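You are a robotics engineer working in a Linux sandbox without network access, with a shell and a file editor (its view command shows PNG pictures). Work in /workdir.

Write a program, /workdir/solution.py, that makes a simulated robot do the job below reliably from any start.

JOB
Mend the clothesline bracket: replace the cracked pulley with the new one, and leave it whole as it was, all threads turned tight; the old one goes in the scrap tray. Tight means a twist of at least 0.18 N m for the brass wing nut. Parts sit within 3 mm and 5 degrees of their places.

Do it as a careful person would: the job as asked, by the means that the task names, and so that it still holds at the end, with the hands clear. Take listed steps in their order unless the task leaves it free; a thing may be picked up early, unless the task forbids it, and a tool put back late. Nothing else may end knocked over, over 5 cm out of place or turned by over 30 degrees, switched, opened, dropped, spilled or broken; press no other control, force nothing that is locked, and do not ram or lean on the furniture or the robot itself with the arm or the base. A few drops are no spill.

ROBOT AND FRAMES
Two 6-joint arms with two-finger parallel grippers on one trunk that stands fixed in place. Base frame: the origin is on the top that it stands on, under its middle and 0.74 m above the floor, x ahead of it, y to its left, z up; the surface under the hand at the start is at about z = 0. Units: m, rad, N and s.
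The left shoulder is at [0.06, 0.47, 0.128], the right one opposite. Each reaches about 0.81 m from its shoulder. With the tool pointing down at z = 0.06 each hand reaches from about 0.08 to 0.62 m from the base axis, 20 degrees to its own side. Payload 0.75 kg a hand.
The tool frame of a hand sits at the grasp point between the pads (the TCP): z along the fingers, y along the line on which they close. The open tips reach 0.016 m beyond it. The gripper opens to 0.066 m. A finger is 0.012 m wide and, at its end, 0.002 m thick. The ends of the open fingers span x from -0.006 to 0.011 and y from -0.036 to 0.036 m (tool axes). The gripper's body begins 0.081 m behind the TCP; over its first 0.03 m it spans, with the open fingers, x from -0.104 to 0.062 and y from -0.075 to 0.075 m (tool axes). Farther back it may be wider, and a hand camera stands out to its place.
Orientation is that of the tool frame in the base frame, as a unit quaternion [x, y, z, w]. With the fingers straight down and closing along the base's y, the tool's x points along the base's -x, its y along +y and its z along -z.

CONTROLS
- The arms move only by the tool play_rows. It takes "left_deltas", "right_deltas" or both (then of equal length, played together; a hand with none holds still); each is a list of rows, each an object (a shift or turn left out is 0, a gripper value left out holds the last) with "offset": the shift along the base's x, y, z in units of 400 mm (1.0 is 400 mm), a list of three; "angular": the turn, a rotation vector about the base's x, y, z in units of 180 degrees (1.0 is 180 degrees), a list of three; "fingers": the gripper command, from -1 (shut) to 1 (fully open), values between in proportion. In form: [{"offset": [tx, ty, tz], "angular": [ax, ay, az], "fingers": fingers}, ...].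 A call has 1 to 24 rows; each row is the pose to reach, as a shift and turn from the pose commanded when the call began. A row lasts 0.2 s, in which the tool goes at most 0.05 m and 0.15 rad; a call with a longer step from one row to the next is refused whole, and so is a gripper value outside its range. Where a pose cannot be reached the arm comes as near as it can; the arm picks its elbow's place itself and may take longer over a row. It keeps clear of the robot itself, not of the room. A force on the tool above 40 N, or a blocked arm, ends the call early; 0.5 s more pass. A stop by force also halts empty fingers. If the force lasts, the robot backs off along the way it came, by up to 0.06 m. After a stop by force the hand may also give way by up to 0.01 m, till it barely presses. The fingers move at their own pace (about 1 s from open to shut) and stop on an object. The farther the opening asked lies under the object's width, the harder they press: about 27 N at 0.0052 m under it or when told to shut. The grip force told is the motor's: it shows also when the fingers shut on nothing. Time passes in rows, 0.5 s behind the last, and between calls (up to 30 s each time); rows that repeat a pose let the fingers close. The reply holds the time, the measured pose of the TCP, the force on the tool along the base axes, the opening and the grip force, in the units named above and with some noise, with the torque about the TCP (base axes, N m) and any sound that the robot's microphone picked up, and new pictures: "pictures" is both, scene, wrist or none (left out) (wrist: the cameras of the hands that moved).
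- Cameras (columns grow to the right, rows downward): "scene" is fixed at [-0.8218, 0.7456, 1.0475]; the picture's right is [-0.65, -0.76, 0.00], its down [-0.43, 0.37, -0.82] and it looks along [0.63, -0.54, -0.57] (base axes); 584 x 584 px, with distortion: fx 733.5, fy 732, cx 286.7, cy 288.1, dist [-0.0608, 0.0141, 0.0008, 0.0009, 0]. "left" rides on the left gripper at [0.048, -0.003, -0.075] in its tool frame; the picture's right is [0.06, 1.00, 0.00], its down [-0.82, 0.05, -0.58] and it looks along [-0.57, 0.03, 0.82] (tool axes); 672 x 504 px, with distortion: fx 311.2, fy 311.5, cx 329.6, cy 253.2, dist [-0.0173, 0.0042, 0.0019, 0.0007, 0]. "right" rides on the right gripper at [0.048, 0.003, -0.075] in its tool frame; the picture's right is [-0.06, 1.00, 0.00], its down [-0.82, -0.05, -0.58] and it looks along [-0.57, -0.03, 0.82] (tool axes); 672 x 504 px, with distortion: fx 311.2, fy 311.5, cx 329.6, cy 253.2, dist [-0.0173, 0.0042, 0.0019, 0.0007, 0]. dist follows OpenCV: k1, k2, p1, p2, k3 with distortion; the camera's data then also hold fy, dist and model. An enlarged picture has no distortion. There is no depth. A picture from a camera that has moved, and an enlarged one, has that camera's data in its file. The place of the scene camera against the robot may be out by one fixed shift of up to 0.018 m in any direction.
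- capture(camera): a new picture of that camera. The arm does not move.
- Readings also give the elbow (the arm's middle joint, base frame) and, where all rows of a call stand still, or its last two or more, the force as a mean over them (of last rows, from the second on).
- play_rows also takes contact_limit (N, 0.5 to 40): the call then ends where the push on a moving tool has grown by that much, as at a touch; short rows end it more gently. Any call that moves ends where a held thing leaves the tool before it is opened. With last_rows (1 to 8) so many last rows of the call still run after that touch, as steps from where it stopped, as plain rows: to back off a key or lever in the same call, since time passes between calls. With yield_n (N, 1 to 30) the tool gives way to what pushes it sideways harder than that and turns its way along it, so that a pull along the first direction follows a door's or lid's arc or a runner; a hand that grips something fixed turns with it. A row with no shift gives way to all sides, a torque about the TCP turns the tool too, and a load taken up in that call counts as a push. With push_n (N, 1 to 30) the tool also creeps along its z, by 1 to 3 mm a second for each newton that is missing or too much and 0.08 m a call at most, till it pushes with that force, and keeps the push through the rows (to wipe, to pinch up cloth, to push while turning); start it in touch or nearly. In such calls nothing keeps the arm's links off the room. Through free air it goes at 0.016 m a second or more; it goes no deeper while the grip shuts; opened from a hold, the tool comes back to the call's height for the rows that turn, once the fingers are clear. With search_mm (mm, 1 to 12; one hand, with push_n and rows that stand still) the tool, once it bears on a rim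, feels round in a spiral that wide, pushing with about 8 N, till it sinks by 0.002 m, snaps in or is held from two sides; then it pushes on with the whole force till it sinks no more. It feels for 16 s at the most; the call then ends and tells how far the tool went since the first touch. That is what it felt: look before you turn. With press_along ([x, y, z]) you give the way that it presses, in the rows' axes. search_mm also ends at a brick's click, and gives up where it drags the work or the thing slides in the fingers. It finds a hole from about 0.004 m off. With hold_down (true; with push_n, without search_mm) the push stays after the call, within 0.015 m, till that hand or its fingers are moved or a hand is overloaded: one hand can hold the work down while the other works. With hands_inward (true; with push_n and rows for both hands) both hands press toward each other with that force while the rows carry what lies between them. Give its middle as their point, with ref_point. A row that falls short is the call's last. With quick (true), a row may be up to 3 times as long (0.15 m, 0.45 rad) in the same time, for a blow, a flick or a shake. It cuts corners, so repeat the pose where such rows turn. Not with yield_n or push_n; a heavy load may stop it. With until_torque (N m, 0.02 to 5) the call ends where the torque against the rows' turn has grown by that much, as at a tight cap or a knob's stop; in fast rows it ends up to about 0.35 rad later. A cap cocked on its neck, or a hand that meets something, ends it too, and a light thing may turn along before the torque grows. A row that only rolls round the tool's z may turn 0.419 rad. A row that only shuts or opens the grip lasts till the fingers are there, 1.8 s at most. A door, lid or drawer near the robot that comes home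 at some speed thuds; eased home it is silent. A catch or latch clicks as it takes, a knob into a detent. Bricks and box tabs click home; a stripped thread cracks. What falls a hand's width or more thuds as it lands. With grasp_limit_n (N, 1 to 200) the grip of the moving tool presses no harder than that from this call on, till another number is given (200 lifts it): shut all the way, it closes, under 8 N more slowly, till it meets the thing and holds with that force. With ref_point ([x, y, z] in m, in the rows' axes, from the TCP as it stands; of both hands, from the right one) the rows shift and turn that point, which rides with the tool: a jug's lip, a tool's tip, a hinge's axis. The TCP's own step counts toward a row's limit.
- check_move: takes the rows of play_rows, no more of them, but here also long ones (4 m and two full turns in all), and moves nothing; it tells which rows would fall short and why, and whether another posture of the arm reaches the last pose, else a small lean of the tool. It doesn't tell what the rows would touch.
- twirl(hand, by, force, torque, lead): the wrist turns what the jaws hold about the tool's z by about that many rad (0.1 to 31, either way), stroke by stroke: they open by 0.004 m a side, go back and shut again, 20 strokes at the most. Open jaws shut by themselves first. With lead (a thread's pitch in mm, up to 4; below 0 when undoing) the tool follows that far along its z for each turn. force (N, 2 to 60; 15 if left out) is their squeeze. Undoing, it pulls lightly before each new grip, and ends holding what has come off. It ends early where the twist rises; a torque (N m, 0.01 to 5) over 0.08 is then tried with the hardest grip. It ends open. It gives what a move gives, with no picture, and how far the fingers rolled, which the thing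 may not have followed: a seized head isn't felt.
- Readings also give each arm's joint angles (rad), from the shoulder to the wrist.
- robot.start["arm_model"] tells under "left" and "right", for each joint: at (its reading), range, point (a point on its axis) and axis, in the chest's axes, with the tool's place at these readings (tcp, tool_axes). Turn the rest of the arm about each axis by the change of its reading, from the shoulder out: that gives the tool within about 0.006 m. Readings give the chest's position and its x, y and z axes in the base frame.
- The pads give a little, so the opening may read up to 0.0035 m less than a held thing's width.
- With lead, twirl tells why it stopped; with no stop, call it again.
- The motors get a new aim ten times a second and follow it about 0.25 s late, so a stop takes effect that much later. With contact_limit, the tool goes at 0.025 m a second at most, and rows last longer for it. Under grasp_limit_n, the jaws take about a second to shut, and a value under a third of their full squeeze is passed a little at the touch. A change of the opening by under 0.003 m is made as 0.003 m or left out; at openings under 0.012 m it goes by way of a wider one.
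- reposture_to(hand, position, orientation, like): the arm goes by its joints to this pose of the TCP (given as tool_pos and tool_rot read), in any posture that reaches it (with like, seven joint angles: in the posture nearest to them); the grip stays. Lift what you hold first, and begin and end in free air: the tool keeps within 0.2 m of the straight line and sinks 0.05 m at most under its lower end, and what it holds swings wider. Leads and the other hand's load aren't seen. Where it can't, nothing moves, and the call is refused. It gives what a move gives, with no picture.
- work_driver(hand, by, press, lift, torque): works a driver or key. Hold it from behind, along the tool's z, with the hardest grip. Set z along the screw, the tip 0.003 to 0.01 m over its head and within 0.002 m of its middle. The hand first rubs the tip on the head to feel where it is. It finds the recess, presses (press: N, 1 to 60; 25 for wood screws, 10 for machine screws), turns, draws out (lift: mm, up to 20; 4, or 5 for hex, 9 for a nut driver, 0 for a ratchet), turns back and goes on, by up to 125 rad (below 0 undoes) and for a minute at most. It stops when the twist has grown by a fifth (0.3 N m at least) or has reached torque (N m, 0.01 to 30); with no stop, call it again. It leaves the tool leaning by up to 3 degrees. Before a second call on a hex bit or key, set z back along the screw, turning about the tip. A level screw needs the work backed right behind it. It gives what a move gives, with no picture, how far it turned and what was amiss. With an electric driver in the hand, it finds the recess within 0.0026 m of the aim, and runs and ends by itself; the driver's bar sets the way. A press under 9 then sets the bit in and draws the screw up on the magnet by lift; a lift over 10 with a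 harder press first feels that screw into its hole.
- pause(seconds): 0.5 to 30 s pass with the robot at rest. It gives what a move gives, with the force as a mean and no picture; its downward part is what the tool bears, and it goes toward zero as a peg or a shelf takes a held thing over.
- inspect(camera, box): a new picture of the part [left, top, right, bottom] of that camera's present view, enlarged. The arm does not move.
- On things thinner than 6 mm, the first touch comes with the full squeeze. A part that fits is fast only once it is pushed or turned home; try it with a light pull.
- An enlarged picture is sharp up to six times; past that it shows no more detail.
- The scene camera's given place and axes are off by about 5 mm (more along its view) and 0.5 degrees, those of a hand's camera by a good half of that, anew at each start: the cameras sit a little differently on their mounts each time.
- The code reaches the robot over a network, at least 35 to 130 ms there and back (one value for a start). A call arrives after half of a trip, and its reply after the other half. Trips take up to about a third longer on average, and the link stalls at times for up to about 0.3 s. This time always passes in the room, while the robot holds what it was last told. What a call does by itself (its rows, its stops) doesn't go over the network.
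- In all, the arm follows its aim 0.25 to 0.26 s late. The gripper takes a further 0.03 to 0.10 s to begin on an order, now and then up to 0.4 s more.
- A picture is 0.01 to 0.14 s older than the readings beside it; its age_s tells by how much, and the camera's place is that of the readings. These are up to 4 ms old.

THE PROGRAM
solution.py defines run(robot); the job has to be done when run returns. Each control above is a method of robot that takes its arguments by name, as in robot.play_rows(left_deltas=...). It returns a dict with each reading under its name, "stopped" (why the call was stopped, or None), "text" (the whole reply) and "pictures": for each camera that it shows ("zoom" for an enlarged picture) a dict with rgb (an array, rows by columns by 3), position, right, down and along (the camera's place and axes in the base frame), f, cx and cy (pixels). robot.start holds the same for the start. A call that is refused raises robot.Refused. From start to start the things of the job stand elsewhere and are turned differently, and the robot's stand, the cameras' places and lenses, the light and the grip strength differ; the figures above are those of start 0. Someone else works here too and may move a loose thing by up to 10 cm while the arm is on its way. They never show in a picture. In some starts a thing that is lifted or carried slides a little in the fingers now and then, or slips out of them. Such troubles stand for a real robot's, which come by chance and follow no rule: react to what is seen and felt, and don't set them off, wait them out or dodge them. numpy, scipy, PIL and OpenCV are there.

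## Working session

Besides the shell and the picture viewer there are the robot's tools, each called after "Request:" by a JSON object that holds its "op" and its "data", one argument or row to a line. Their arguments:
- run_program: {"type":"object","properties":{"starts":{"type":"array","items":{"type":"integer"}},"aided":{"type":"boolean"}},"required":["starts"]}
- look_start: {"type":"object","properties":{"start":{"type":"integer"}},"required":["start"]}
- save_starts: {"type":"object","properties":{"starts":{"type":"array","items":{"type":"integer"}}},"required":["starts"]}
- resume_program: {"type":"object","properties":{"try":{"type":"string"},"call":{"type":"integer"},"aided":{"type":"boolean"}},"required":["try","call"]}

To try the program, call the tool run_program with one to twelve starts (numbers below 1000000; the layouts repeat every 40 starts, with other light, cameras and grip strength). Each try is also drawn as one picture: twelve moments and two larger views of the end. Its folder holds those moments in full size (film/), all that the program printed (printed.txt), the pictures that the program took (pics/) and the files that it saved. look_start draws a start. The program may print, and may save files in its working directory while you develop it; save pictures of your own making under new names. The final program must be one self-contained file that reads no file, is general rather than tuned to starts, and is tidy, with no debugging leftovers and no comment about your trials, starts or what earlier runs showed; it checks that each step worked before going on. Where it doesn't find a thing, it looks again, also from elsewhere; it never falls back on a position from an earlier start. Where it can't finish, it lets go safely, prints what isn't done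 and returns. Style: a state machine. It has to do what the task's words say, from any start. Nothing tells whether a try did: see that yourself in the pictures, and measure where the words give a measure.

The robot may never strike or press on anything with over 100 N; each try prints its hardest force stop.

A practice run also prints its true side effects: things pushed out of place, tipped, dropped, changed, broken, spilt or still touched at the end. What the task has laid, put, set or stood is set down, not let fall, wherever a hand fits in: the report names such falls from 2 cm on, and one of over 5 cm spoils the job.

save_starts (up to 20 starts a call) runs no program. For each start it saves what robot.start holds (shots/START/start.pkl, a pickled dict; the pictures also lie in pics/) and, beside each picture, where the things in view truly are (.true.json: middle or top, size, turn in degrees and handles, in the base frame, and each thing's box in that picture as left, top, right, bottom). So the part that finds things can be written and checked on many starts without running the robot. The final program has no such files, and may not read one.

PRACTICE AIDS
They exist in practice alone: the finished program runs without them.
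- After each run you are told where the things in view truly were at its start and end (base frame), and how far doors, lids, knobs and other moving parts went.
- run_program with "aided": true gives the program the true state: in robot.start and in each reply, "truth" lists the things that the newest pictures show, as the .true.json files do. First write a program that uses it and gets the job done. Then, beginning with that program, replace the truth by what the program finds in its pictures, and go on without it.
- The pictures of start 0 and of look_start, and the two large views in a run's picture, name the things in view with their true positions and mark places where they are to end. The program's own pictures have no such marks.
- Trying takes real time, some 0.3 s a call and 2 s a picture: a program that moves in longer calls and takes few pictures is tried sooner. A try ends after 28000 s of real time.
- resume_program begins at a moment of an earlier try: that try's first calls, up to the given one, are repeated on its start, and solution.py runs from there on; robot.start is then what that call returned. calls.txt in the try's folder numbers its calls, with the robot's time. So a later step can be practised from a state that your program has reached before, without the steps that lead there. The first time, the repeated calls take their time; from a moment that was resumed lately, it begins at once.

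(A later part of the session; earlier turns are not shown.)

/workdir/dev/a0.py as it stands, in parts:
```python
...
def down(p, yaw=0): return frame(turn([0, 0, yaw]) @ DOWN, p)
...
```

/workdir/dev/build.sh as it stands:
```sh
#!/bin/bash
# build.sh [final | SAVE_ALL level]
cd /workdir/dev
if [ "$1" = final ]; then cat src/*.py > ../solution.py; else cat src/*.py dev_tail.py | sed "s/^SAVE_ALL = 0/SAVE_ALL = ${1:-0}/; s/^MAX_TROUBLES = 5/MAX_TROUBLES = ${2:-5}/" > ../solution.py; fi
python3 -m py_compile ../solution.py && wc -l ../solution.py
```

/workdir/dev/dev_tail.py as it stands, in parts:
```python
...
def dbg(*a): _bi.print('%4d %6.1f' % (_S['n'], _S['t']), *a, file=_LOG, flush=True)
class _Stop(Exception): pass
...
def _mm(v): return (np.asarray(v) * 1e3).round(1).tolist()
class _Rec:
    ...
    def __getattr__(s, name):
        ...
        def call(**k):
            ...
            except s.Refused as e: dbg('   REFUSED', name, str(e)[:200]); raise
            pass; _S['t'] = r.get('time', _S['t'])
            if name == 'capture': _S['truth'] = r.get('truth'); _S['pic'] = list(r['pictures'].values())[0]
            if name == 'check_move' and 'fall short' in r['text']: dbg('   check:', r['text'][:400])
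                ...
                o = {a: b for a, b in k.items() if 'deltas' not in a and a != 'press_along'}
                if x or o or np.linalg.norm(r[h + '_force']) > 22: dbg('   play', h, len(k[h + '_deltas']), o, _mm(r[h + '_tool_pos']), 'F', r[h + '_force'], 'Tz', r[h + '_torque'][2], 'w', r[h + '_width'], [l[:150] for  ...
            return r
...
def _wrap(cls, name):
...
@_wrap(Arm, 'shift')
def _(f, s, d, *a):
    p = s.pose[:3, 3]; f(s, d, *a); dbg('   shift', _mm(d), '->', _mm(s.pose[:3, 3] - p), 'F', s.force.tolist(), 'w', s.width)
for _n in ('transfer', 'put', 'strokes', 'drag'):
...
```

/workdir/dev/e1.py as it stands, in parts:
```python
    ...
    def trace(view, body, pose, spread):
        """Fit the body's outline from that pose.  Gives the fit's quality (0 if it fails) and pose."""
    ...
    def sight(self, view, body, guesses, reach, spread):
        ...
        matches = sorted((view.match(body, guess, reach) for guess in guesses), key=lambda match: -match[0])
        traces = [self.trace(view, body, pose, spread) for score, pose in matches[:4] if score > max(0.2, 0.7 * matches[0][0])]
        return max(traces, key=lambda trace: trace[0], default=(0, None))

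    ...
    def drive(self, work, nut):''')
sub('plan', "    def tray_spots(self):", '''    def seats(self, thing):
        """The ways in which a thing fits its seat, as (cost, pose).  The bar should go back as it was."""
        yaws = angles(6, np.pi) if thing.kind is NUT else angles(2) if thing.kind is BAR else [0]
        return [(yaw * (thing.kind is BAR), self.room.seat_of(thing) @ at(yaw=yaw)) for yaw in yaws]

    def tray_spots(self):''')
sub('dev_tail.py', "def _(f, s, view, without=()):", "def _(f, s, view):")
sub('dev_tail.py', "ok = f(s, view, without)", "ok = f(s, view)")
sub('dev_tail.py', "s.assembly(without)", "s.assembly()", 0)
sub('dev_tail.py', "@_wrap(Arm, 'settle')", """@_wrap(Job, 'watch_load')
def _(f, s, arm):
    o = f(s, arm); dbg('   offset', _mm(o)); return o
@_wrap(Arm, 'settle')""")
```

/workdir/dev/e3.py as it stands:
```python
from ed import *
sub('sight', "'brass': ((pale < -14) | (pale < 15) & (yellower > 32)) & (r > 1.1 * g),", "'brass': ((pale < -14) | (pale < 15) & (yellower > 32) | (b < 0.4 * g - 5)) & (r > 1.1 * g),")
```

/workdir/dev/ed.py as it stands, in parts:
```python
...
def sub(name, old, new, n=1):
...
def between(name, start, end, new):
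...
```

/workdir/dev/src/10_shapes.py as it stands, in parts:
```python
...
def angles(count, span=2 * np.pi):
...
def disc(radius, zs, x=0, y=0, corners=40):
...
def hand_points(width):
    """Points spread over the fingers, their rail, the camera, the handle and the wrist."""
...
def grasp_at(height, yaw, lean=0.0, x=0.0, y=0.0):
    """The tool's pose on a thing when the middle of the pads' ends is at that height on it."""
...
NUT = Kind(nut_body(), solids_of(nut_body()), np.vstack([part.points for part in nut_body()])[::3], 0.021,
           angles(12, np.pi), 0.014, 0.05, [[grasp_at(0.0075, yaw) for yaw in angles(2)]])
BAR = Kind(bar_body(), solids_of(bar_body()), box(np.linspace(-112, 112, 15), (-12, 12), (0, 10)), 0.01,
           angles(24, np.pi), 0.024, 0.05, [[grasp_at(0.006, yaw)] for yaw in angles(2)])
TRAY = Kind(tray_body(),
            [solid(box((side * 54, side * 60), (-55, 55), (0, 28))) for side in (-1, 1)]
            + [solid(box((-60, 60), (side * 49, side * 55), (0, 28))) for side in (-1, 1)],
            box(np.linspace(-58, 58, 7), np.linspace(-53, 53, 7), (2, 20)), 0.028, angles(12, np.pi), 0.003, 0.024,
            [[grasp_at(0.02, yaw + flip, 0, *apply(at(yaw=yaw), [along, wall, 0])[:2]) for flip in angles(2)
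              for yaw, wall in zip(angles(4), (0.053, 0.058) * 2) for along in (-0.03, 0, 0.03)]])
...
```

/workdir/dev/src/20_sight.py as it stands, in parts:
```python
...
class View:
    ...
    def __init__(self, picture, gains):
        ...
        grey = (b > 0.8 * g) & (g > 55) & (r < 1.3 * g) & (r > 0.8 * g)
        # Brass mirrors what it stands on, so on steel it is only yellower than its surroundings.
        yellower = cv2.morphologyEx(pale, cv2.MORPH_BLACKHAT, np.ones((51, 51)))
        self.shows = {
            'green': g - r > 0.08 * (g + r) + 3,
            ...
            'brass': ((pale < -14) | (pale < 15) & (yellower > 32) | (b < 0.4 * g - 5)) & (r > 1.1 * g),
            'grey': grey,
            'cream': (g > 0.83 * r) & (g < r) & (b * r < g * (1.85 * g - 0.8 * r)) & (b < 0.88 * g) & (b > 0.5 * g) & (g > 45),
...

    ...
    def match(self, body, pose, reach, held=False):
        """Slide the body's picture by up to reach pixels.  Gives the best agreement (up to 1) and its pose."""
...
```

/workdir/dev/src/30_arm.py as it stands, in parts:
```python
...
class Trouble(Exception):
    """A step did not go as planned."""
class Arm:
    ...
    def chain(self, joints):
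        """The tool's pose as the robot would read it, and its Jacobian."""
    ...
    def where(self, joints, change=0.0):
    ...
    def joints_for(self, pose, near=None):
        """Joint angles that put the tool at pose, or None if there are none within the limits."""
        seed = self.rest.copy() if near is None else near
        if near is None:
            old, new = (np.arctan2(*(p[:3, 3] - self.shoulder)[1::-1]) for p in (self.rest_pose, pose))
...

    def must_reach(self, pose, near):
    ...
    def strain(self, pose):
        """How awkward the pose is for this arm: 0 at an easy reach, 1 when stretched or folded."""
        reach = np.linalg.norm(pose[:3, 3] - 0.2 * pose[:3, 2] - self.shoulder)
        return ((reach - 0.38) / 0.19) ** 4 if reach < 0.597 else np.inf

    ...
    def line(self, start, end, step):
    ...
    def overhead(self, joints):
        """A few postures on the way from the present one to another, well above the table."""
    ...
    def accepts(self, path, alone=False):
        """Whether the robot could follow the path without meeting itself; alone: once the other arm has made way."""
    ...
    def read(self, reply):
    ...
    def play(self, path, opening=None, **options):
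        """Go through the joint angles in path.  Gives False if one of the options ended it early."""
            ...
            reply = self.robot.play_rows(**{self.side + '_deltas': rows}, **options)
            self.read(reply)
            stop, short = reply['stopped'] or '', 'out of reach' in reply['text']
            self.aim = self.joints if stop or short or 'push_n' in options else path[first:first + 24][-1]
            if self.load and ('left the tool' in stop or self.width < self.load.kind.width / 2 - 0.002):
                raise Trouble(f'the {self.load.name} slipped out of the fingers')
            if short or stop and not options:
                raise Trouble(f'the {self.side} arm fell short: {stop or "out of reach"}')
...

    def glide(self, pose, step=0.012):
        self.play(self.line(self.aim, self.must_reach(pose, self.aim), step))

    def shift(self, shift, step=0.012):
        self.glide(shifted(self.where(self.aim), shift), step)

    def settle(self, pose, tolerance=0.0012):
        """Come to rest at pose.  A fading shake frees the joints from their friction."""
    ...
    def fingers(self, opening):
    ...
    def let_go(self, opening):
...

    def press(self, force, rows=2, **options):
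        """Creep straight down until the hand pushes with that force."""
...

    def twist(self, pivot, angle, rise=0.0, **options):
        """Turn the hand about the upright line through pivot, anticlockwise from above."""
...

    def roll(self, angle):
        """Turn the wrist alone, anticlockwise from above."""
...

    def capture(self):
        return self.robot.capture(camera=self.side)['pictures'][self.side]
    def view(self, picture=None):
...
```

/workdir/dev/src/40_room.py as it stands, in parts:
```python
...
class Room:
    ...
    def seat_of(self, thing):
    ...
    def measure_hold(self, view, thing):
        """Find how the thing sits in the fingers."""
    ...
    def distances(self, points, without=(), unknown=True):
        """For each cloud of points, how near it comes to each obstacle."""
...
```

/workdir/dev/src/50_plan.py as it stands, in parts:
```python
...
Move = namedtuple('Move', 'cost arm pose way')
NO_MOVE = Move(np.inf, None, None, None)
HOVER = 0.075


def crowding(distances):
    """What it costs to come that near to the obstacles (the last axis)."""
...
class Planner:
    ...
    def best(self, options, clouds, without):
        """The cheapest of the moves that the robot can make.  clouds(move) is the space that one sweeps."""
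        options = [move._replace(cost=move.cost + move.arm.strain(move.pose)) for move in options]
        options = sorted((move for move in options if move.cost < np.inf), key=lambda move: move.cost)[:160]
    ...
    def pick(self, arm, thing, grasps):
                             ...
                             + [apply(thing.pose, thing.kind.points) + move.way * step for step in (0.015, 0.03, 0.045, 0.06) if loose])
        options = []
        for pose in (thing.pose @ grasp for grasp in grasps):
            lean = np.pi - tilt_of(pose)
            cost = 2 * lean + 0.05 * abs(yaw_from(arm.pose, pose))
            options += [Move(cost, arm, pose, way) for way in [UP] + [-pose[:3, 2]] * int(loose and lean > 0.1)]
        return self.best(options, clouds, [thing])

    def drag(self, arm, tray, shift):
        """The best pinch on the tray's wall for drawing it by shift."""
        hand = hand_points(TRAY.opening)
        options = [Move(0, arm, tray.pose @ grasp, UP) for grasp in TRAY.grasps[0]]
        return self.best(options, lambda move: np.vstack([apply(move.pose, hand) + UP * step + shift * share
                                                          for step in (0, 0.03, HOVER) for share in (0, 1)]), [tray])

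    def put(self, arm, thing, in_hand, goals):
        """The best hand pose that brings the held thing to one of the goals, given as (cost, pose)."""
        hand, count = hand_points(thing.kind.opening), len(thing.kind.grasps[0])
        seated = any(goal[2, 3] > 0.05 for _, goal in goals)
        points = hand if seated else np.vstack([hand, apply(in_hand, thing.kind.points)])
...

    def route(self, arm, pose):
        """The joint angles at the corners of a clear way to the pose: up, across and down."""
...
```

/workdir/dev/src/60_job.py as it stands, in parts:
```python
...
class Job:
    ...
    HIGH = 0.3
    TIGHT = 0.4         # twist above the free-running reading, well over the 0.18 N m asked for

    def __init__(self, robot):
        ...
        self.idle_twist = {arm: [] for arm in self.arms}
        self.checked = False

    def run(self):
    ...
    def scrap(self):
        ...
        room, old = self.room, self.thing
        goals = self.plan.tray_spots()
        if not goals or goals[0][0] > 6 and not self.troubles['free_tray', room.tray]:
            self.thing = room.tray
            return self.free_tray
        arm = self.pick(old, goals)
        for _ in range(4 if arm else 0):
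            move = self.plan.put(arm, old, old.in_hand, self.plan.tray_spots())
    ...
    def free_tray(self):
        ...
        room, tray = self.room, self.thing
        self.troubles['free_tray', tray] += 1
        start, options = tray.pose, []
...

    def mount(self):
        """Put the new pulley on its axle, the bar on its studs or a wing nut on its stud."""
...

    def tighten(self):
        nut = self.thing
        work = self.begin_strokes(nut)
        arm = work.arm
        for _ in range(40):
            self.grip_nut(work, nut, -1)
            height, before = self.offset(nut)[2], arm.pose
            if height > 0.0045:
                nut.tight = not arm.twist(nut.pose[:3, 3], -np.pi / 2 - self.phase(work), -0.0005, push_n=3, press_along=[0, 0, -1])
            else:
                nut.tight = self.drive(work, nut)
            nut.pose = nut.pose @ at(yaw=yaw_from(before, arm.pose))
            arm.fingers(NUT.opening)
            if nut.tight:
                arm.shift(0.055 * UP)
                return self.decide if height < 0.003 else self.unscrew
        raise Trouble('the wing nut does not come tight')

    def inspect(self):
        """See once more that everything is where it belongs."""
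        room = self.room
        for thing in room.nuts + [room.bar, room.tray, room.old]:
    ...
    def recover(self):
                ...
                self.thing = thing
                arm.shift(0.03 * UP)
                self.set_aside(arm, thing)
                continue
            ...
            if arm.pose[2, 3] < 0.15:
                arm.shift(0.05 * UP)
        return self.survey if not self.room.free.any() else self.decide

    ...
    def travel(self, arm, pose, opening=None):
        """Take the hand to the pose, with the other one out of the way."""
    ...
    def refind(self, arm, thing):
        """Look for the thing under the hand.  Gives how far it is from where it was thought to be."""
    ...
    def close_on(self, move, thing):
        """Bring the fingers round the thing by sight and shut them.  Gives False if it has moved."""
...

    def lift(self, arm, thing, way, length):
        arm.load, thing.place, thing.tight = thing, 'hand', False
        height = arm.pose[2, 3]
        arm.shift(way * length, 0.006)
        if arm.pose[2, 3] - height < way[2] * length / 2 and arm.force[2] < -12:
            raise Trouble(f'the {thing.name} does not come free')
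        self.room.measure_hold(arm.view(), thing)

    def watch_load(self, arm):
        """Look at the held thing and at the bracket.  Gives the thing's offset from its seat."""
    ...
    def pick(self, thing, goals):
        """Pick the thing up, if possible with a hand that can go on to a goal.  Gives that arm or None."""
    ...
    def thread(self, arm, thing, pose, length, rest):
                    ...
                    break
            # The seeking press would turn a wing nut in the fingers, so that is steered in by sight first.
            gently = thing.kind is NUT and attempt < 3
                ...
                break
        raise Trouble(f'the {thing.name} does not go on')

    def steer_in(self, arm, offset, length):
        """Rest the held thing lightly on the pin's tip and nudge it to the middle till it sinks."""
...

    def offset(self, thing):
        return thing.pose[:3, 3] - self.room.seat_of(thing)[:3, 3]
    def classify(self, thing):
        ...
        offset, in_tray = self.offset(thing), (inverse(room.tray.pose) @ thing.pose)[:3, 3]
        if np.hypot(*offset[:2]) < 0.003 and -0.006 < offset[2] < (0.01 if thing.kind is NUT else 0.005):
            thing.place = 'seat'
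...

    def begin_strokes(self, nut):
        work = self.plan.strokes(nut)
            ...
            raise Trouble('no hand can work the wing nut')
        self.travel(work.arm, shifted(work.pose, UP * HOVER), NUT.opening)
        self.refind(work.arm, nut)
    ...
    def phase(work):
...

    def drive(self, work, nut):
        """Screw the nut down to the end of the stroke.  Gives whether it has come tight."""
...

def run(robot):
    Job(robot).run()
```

View /workdir/pics/w.png

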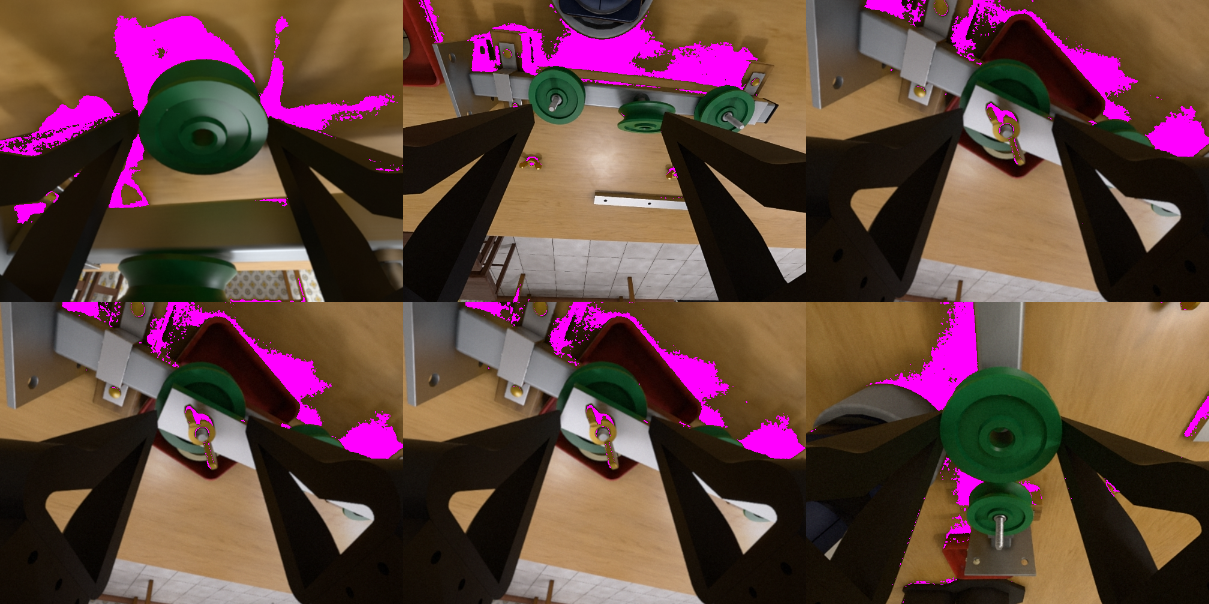

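```bash
cd /workdir/dev; for rule in "0.3 \* g - 4" "0.25 \* g - 2"; do sed -i "s/(b < 0\.[0-9]* \* g - [0-9]))/(b < $rule))/" src/20_sight.py; sed -i "s/new = (b < 0\.[0-9]* \* g - [0-9])/new = (b < $rule)/" t7.py; grep -o "(b < 0.[0-9]* \* g - [0-9])" src/20_sight.py; R=90 python3 t6.py ../runs/025_start{43,53,62,66,67}/v*hold_FAIL.pkl | awk '{printf "%s ", $3}'; python3 t7.py | sed 's/np.int64//g' | cut -c1-150; done
```

```text
(b < 0.3 * g - 4)
0.88 0.77 0.91 0.86 0.86 0.91 0.90 0.85 0.88 [(8089), (7755), (7401), (6143), (5141), (5092), (4816), (4374), (4025), (3568), (3351), (3349), (3237), (2834), (2756), (2588), (2304), (2294), (2055
(b < 0.25 * g - 2)
0.83 0.78 0.86 0.81 0.86 0.90 0.88 0.83 0.88 [(8713), (7515), (6892), (6216), (6096), (6004), (5676), (4968), (3795), (3660), (3335), (3259), (3098), (3005), (2820), (2740), (2468), (2464), (1963
```

```bash
cd /workdir/dev; cat > e4.py <<'EOF'
from ed import *
between('sight', "        # Brass mirrors what it stands on", "        self.shows = {", """        # Brass mirrors what is near it, so on steel or under the hand it is only yellower than its surroundings.
        blueness = (b + 4) / (g + 1)
        light, dim = (cv2.morphologyEx(image, cv2.MORPH_BLACKHAT, np.ones((51, 51))) for image in (pale, blueness))
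""")
between('sight', "            'brass': ((pale", "            'grey': grey", """            'brass': ((pale < -14) | (pale < 15) & (light > 32) | (blueness < 0.3) & (dim > 0.18)) & (r > 1.1 * g),
""")
sub('t7.py', "new = (b < 0.25 * g - 2)", "bl = (b + 4) / (g + 1); new = (bl < 0.3) & (cv2.morphologyEx(bl, cv2.MORPH_BLACKHAT, np.ones((51, 51))) > 0.18)")
EOF
python3 e4.py;  R=90 python3 t6.py ../runs/025_start{43,53,62,66,67}/v*hold_FAIL.pkl | awk '{printf "%s ", $3}'; python3 t7.py | sed 's/np.int64//g' | cut -c1-150
```

```text
0.88 0.78 0.90 0.85 0.87 0.91 0.90 0.85 0.88 [(5595), (4048), (3523), (3429), (3389), (3093), (2996), (2819), (2751), (2503), (2492), (2446), (2281), (2151), (2128), (1824), (1713), (1710), (1683
```

View /workdir/pics/w.png

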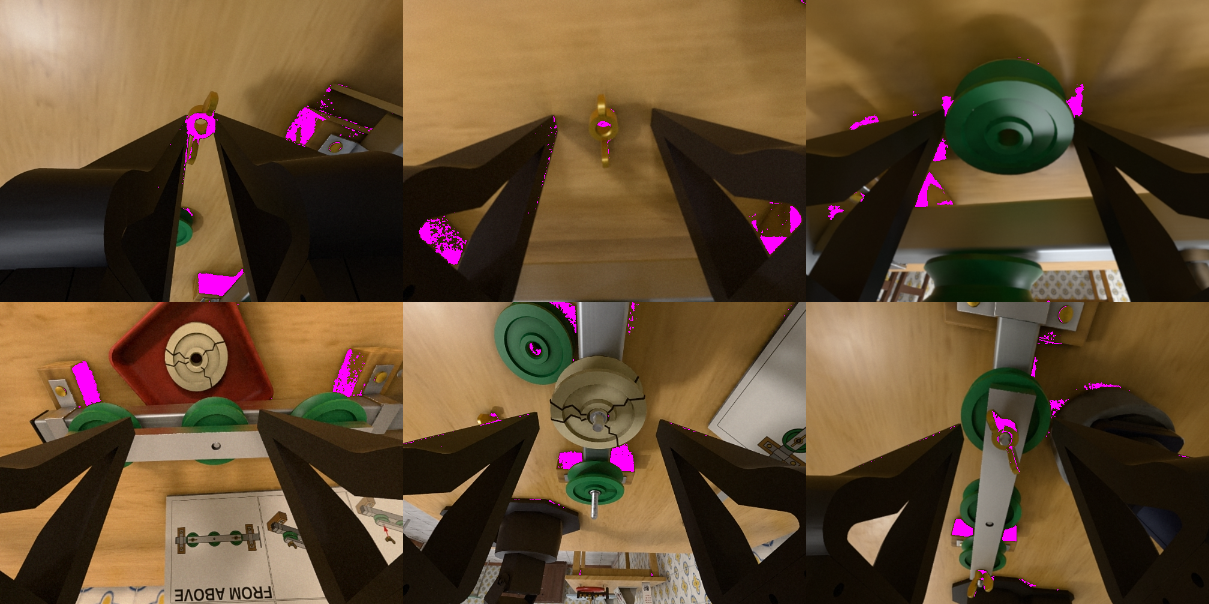

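```bash
cd /workdir/dev; cat > e5.py <<'EOF'
from ed import *
# --- arm
sub('arm', "return ((reach - 0.38) / 0.19) ** 4 if reach < 0.597 else np.inf", "return ((reach - 0.38) / 0.19) ** 4 if reach < 0.585 else np.inf")
sub('arm', "        seed = self.rest.copy() if near is None else near\n", "        seed = (self.rest if near is None else near).copy()\n        seed[2] = max(seed[2], 0.3)\n")
between('arm', "            self.read(reply)\n            stop, short", "            if self.load and (", """            self.read(reply)
            stop, goal = reply['stopped'] or '', path[first:first + 24][-1]
            short = 'out of reach' in reply['text']
            self.aim = self.joints if stop or short or 'push_n' in options else goal
""")
sub('arm', "            if short or stop and not options:", "            if short and abs(goal - self.joints).max() > 0.2 or stop and not options:")
sub('arm', "    def glide(self, pose, step=0.012):\n        self.play(self.line(self.aim, self.must_reach(pose, self.aim), step))", "    def glide(self, pose, step=0.012, **options):\n        return self.play(self.line(self.aim, self.must_reach(pose, self.aim), step), **options)")
sub('arm', "    def shift(self, shift, step=0.012):\n        self.glide(shifted(self.where(self.aim), shift), step)", "    def shift(self, shift, step=0.012, **options):\n        return self.glide(shifted(self.where(self.aim), shift), step, **options)")
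between('arm', "    def press(self", "    def twist(", '''    def relax(self):
        """Take the load off a hand that bears on something: a stop on contact resets its aim."""
        self.shift(-0.006 * UP, 0.001, contact_limit=1)

    def seek(self):
        """Press straight down and feel round in a spiral till the held thing sinks."""
        if self.play([self.aim] * 2, push_n=8, press_along=[0, 0, -1], search_mm=5):
            self.relax()

    def rise(self, height):
        """Go up; a stretched arm draws in as it does."""
        pose = shifted(self.where(self.aim), UP * height)
        inward = (self.shoulder - pose[:3, 3]) * [0.06, 0.06, 0]
        self.glide(shifted(pose, inward * (self.strain(pose) == np.inf)))

''')
between('arm', "    def roll(self", "    def capture(", '''    def rolled(self, joints, angle):
        """The joint angles with the wrist alone turned, anticlockwise from above."""
        return joints + np.r_[np.zeros(5), angle * np.sign(self.chain(joints)[1][5, 5])]

    def roll(self, angle):
        count = int(abs(angle) / 0.4) + 1
        self.play([self.rolled(self.aim, angle * k / count) for k in range(1, count + 1)])

''')
# --- room
sub('room', "        traces = [self.trace(", """        if body is BAR.body and matches:
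            # Only its ends tell where the bar lies lengthwise, and they may be far from the guess.
            matches = sorted((view.match(body, matches[0][1] @ at(x), reach) for x in np.arange(-0.12, 0.13, 0.02)),
                             key=lambda match: -match[0])
        traces = [self.trace(""")
# --- plan
sub('plan', "options = [move._replace(cost=move.cost + move.arm.strain(move.pose)) for move in options]",
 "options = [move._replace(cost=move.cost + max(move.arm.strain(shifted(move.pose, move.way * step)) for step in (0, HOVER)))\n                   for move in options]")
between('plan', "    def tray_spots(self):", "    def route(", '''    def tray_spots(self):
        """The places in the tray that are most open from above, as (cost, pose)."""
        room = self.room
        poses = [level(room.tray.pose) @ at(x, y, 0.004) for x in np.linspace(-0.021, 0.021, 7) for y in np.linspace(-0.016, 0.016, 5)]
        costs = crowding(room.distances(np.array([apply(pose, COLUMN) for pose in poses]), [room.old])) / 2
        return [(costs[k], poses[k]) for k in np.argsort(costs)[:6] if costs[k] < np.inf]

    def headroom(self, tray):
        """The space beside a pulley that comes down near the middle of a tray with that pose."""
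        poses = [level(tray) @ at(x, y) for x in (-0.01, 0, 0.01) for y in (-0.006, 0, 0.006)]
        return self.room.distances(np.array([apply(pose, COLUMN) for pose in poses]), self.room.things, False).min(axis=1).max()

    def strokes(self, nut, last):
        """The hand's pose in the middle of the half turn in which it works the nut on its stud.

        The last stroke of tightening is shorter, and begins along the nut's wings.
        """
        seat, hand = self.room.seat_of(nut), hand_points(NUT.opening)
        yaws = yaw_from(seat, nut.pose) + 0.2 + angles(2) if last else angles(48)
        phases = [0, -0.8, -1.65] if last else [0, 0.8, 1.65, 0.8, 0, -0.8, -1.65]
        options = [(arm, seat @ grasp_at(0.0075, yaw)) for arm in self.room.arms for yaw in yaws]
        sweep = np.vstack([apply(turned(z=-phase), hand) for phase in np.linspace(-1.7, max(phases) + 0.05, 9)])
        costs = crowding(self.room.distances(np.array([apply(pose, sweep) for _, pose in options]), [nut]))
        costs += [arm.strain(pose) + 0.05 * abs(wrap(2 * yaw_of(inverse(seat) @ pose) + np.pi)) for arm, pose in options]
        for k in np.argsort(costs):
            arm, pose = options[k]
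            joints = arm.joints_for(pose) if costs[k] < np.inf else None
            high = None if joints is None else arm.joints_for(shifted(pose, UP * HOVER), joints)
            if high is not None:
                rolls = [arm.rolled(joints, phase) for phase in phases]
                if abs(np.array(rolls)[:, 5]).max() < arm.limits[5, 1] - 0.08 and arm.accepts(arm.overhead(high) + rolls, True):
                    return Move(costs[k], arm, pose, UP)
        return NO_MOVE

''')
sub('plan', "HOVER = 0.075\n", "HOVER = 0.075\nCOLUMN = disc(28, range(0, 127, 14), corners=16)      # the space that a pulley sweeps on its way down\n")
# --- job
sub('job', "    TIGHT = 0.4         # twist above the free-running reading, well over the 0.18 N m asked for", "    FIRM, TIGHT = 0.25, 0.36        # twists above the free-running reading: the least and the aim (0.18 N m is asked for)")
sub('job', "        self.checked = False\n", "        self.tray_drawn = self.checked = False\n")
sub('job', """        goals = self.plan.tray_spots()
        if not goals or goals[0][0] > 6 and not self.troubles['free_tray', room.tray]:
            self.thing = room.tray
            return self.free_tray
        arm = self.pick(old, goals)
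""", """        if self.plan.headroom(room.tray.pose) < 0.008 and not self.tray_drawn:
            self.thing = room.tray
            return self.free_tray
        arm = self.pick(old, self.plan.tray_spots())
""")
between('job', "        self.troubles['free_tray', tray] += 1", "    def mount(self):", '''        options = []
        for way, length in itertools.product(angles(16), (0.012, 0.02, 0.028, 0.036)):
            shift = length * at(yaw=way)[:3, 0]
            pose = shifted(tray.pose, shift)
            if room.distances(apply(pose, TRAY.points)[None], [tray]).min() > 0.006:
                options.append((length - 3 * min(self.plan.headroom(pose), 0.016), shift))
        for _, shift in sorted(options, key=lambda option: option[0])[:6]:
            move = min((self.plan.drag(arm, tray, shift) for arm in self.arms), key=lambda move: move.cost)
            if move is not NO_MOVE:
                if self.close_on(move, tray):
                    self.tray_drawn = True
                    move.arm.settle(shifted(move.arm.pose, shift), 0.003)
                    self.release(move.arm, tray, 'table')
                return self.decide
        self.tray_drawn = True
        raise Trouble('the scrap tray cannot be drawn into the open')

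''')
between('job', "    def tighten(self):", "    def inspect(self):", '''    def tighten(self):
        nut, bears = self.thing, False
        work = self.begin_strokes(nut)
        for _ in range(24):
            arm = work.arm
            self.grip_nut(work, nut, -1)
            height, before = self.offset(nut)[2], arm.pose
            twist = self.drive(work, nut, 0.004 * (height > 0.0045))
            nut.pose = nut.pose @ at(yaw=yaw_from(before, arm.pose))
            arm.fingers(NUT.opening)
            if twist > (self.FIRM if bears else self.TIGHT):
                arm.rise(0.055)
                nut.tight = True
                return self.decide if height < 0.003 else self.unscrew
            if twist > 0.1 and not bears:
                arm.rise(0.055)
                self.refind(arm, nut)
                work, bears = self.begin_strokes(nut, True) or self.begin_strokes(nut), True
        raise Trouble('the wing nut does not come tight')

''')
sub('job', "                arm.shift(0.03 * UP)\n                self.set_aside(arm, thing)", "                arm.rise(0.03)\n                self.set_aside(arm, thing)")
sub('job', "                arm.shift(0.05 * UP)\n        return self.survey", "                arm.rise(0.05)\n        return self.survey")
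between('job', "    def lift(self", "    def watch_load", '''    def lift(self, arm, thing, way, length):
        arm.load, thing.place = thing, 'hand'
        if not arm.shift(way * length, 0.006, contact_limit=22):
            arm.load = thing.place = None
            raise Trouble(f'the {thing.name} does not come free')
        thing.tight = False
        self.room.measure_hold(arm.view(), thing)

''')
between('job', "            # The seeking press would", "        raise Trouble(f'the {thing.name} does not go on')", '''            # Seeking by feel would turn a wing nut in the fingers, so that is steered in by sight first.
            if thing.kind is NUT and attempt < 3:
                offset = self.steer_in(arm, offset, length, rest)
            else:
                for _ in range(2):
                    arm.seek()
                    offset = self.watch_load(arm)
                    if offset[2] < rest + 0.004 or np.hypot(*offset[:2]) > 0.004:
                        break
            if np.hypot(*offset[:2]) < 0.006 and offset[2] < rest + 0.004 and tilt_of(thing.pose) < 0.2:
                return
            arm.shift(UP * (length + 0.015 - offset[2]), 0.006)
            if np.pi - tilt_of(thing.in_hand) > 0.25 and thing.kind is NUT:
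                break
''')
between('job', "    def steer_in(self", "    def offset(self", '''    def steer_in(self, arm, offset, length, rest):
        """Rest the held thing lightly on the pin's tip, nudge it to the middle till it sinks, and follow it down."""
        arm.shift(UP * (length - 0.006 - offset[2]), 0.002)
        for _ in range(10):
            offset = self.watch_load(arm)
            aside = np.hypot(*offset[:2])
            if offset[2] < rest + 0.002 or aside > 0.005:
                break
            if offset[2] < length - 0.002 and aside < 0.0015:
                arm.shift(UP * (rest - offset[2]) / 1.5, 0.002)
            else:
                arm.shift(-offset * [1, 1, 0] * max(1, 0.001 / aside) - 0.0004 * UP)
        return offset

    def release(self, arm, thing, place):
        """Open the fingers, rise, and see where the thing has stayed."""
        arm.relax()
        thing.pose, thing.place = arm.pose @ thing.in_hand, place
        arm.let_go(thing.kind.opening)
        arm.rise(0.055)
        self.refind(arm, thing)
        self.classify(thing)

''')
sub('job', "if np.hypot(*offset[:2]) < 0.003 and -0.006 < offset[2] < (0.01 if thing.kind is NUT else 0.005):", "if np.hypot(*offset[:2]) < 0.008 and -0.008 < offset[2] < (0.012 if thing.kind is NUT else 0.006):")
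between('job', "    def begin_strokes(self", "        self.travel(work.arm", '''    def begin_strokes(self, nut, last=False):
        """Take a hand over the nut.  Gives the plan of its strokes, or None if there is none for the last one."""
        work = self.plan.strokes(nut, last)
        if work is NO_MOVE:
            if last:
                return None
            raise Trouble('no hand can work the wing nut')
''')
between('job', "    def drive(self", "def run(robot)", '''    def drive(self, work, nut, push):
        """Screw the nut down to the end of the stroke, or till it is tight.  Gives the twist that it bears.

        The hand aims deeper by push while it turns, to start the thread.
        """
        arm, pivot, idle, twists = work.arm, nut.pose[:3, 3], self.idle_twist[work.arm], [0.0, 0.0]
        if push:
            arm.shift(-push * UP)
        while (left := np.pi / 2 + self.phase(work)) > 0.06 and np.mean(twists[-2:]) < self.TIGHT and len(twists) < 50:
            if len(twists) % 16 != 2:
                arm.twist(pivot, -0.06)
            elif arm.twist(pivot, -left, -0.0005 * left / np.pi, until_torque=0.1):
                idle.append(arm.torque[2])
            twists.append(arm.torque[2] - (np.median(idle[-5:]) if idle else 0.15))
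        if push:
            arm.shift(push * UP)
        return np.mean(twists[-2:])


''')
sub('dev_tail.py', "            pass; _S['t'] = r.get('time', _S['t'])", "            _S['t'] = r.get('time', _S['t'])\n            if _S['t'] > 2700: dbg('## TIME'); raise _Stop()")
sub('dev_tail.py', "def _(f, s, d, *a):\n    p = s.pose[:3, 3]; f(s, d, *a); dbg('   shift', _mm(d), '->', _mm(s.pose[:3, 3] - p), 'F', s.force.tolist(), 'w', s.width)", "def _(f, s, d, *a, **k):\n    p = s.pose[:3, 3]; r = f(s, d, *a, **k); dbg('   shift', _mm(d), '->', _mm(s.pose[:3, 3] - p), 'F', s.force.tolist(), 'w', s.width, r); return r\n@_wrap(Arm, 'rise')\ndef _(f, s, h):\n    p = s.pose; f(s, h); dbg('   rise', 'in tool axes', _mm(apply(inverse(p), s.pose[:3, 3])), 'F', s.force.tolist())")
sub('dev_tail.py', "if a != 'press_along'", "if a != 'press_along'") if False else None
sub('dev_tail.py', "[l[:150] for l in x] or '')", "[l[:110] for l in x] or '')")
EOF
python3 e5.py && ./build.sh 1 6; python3 --version; sed -n '/def drive/,$p' src/60_job.py
```

```text
1649 ../solution.py
Python 3.13.15
    def drive(self, work, nut, push):
        """Screw the nut down to the end of the stroke, or till it is tight.  Gives the twist that it bears.

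        The hand aims deeper by push while it turns, to start the thread.
        """
        arm, pivot, idle, twists = work.arm, nut.pose[:3, 3], self.idle_twist[work.arm], [0.0, 0.0]
        if push:
            arm.shift(-push * UP)
        while (left := np.pi / 2 + self.phase(work)) > 0.06 and np.mean(twists[-2:]) < self.TIGHT and len(twists) < 50:
            if len(twists) % 16 != 2:
                arm.twist(pivot, -0.06)
            elif arm.twist(pivot, -left, -0.0005 * left / np.pi, until_torque=0.1):
                idle.append(arm.torque[2])
            twists.append(arm.torque[2] - (np.median(idle[-5:]) if idle else 0.15))
        if push:
            arm.shift(push * UP)
        return np.mean(twists[-2:])


def run(robot):
    Job(robot).run()
```

```bash
cd /workdir/dev; ls; wc -l src/*; cat build.sh
```

```text
a0.py
a1.py
am0.py
br0.py
build.sh
cal0.py
col0.py
col1.py
dev_tail.py
e1.py
e10.py
e11.py
e12.py
e13.py
e14.py
e15.py
e2.py
e3.py
e4.py
e5.py
e6.py
e7.py
e8.py
e9.py
ed.py
exp_a.py
fing.py
fr0.py
gains.pkl
kin0.py
last.sh
m0.py
m1.py
mont.py
mounts.pkl
poses.pkl
r1.py
r2.py
rec.py
scan.py
src
src_ctx4
t1.py
t2.py
t3.py
t4.py
t5.py
t6.py
t7.py
t8.py
tv.py
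vis0.py
xlib.py
   95 src/00_head.py
  122 src/10_shapes.py
  213 src/20_sight.py
  224 src/30_arm.py
  230 src/40_room.py
  168 src/50_plan.py
  483 src/60_job.py
 1535 total
#!/bin/bash
# build.sh [final | SAVE_ALL level]
cd /workdir/dev
if [ "$1" = final ]; then cat src/*.py > ../solution.py; else cat src/*.py dev_tail.py | sed "s/^SAVE_ALL = 0/SAVE_ALL = ${1:-0}/; s/^MAX_TROUBLES = 5/MAX_TROUBLES = ${2:-5}/" > ../solution.py; fi
python3 -m py_compile ../solution.py && wc -l ../solution.py
```

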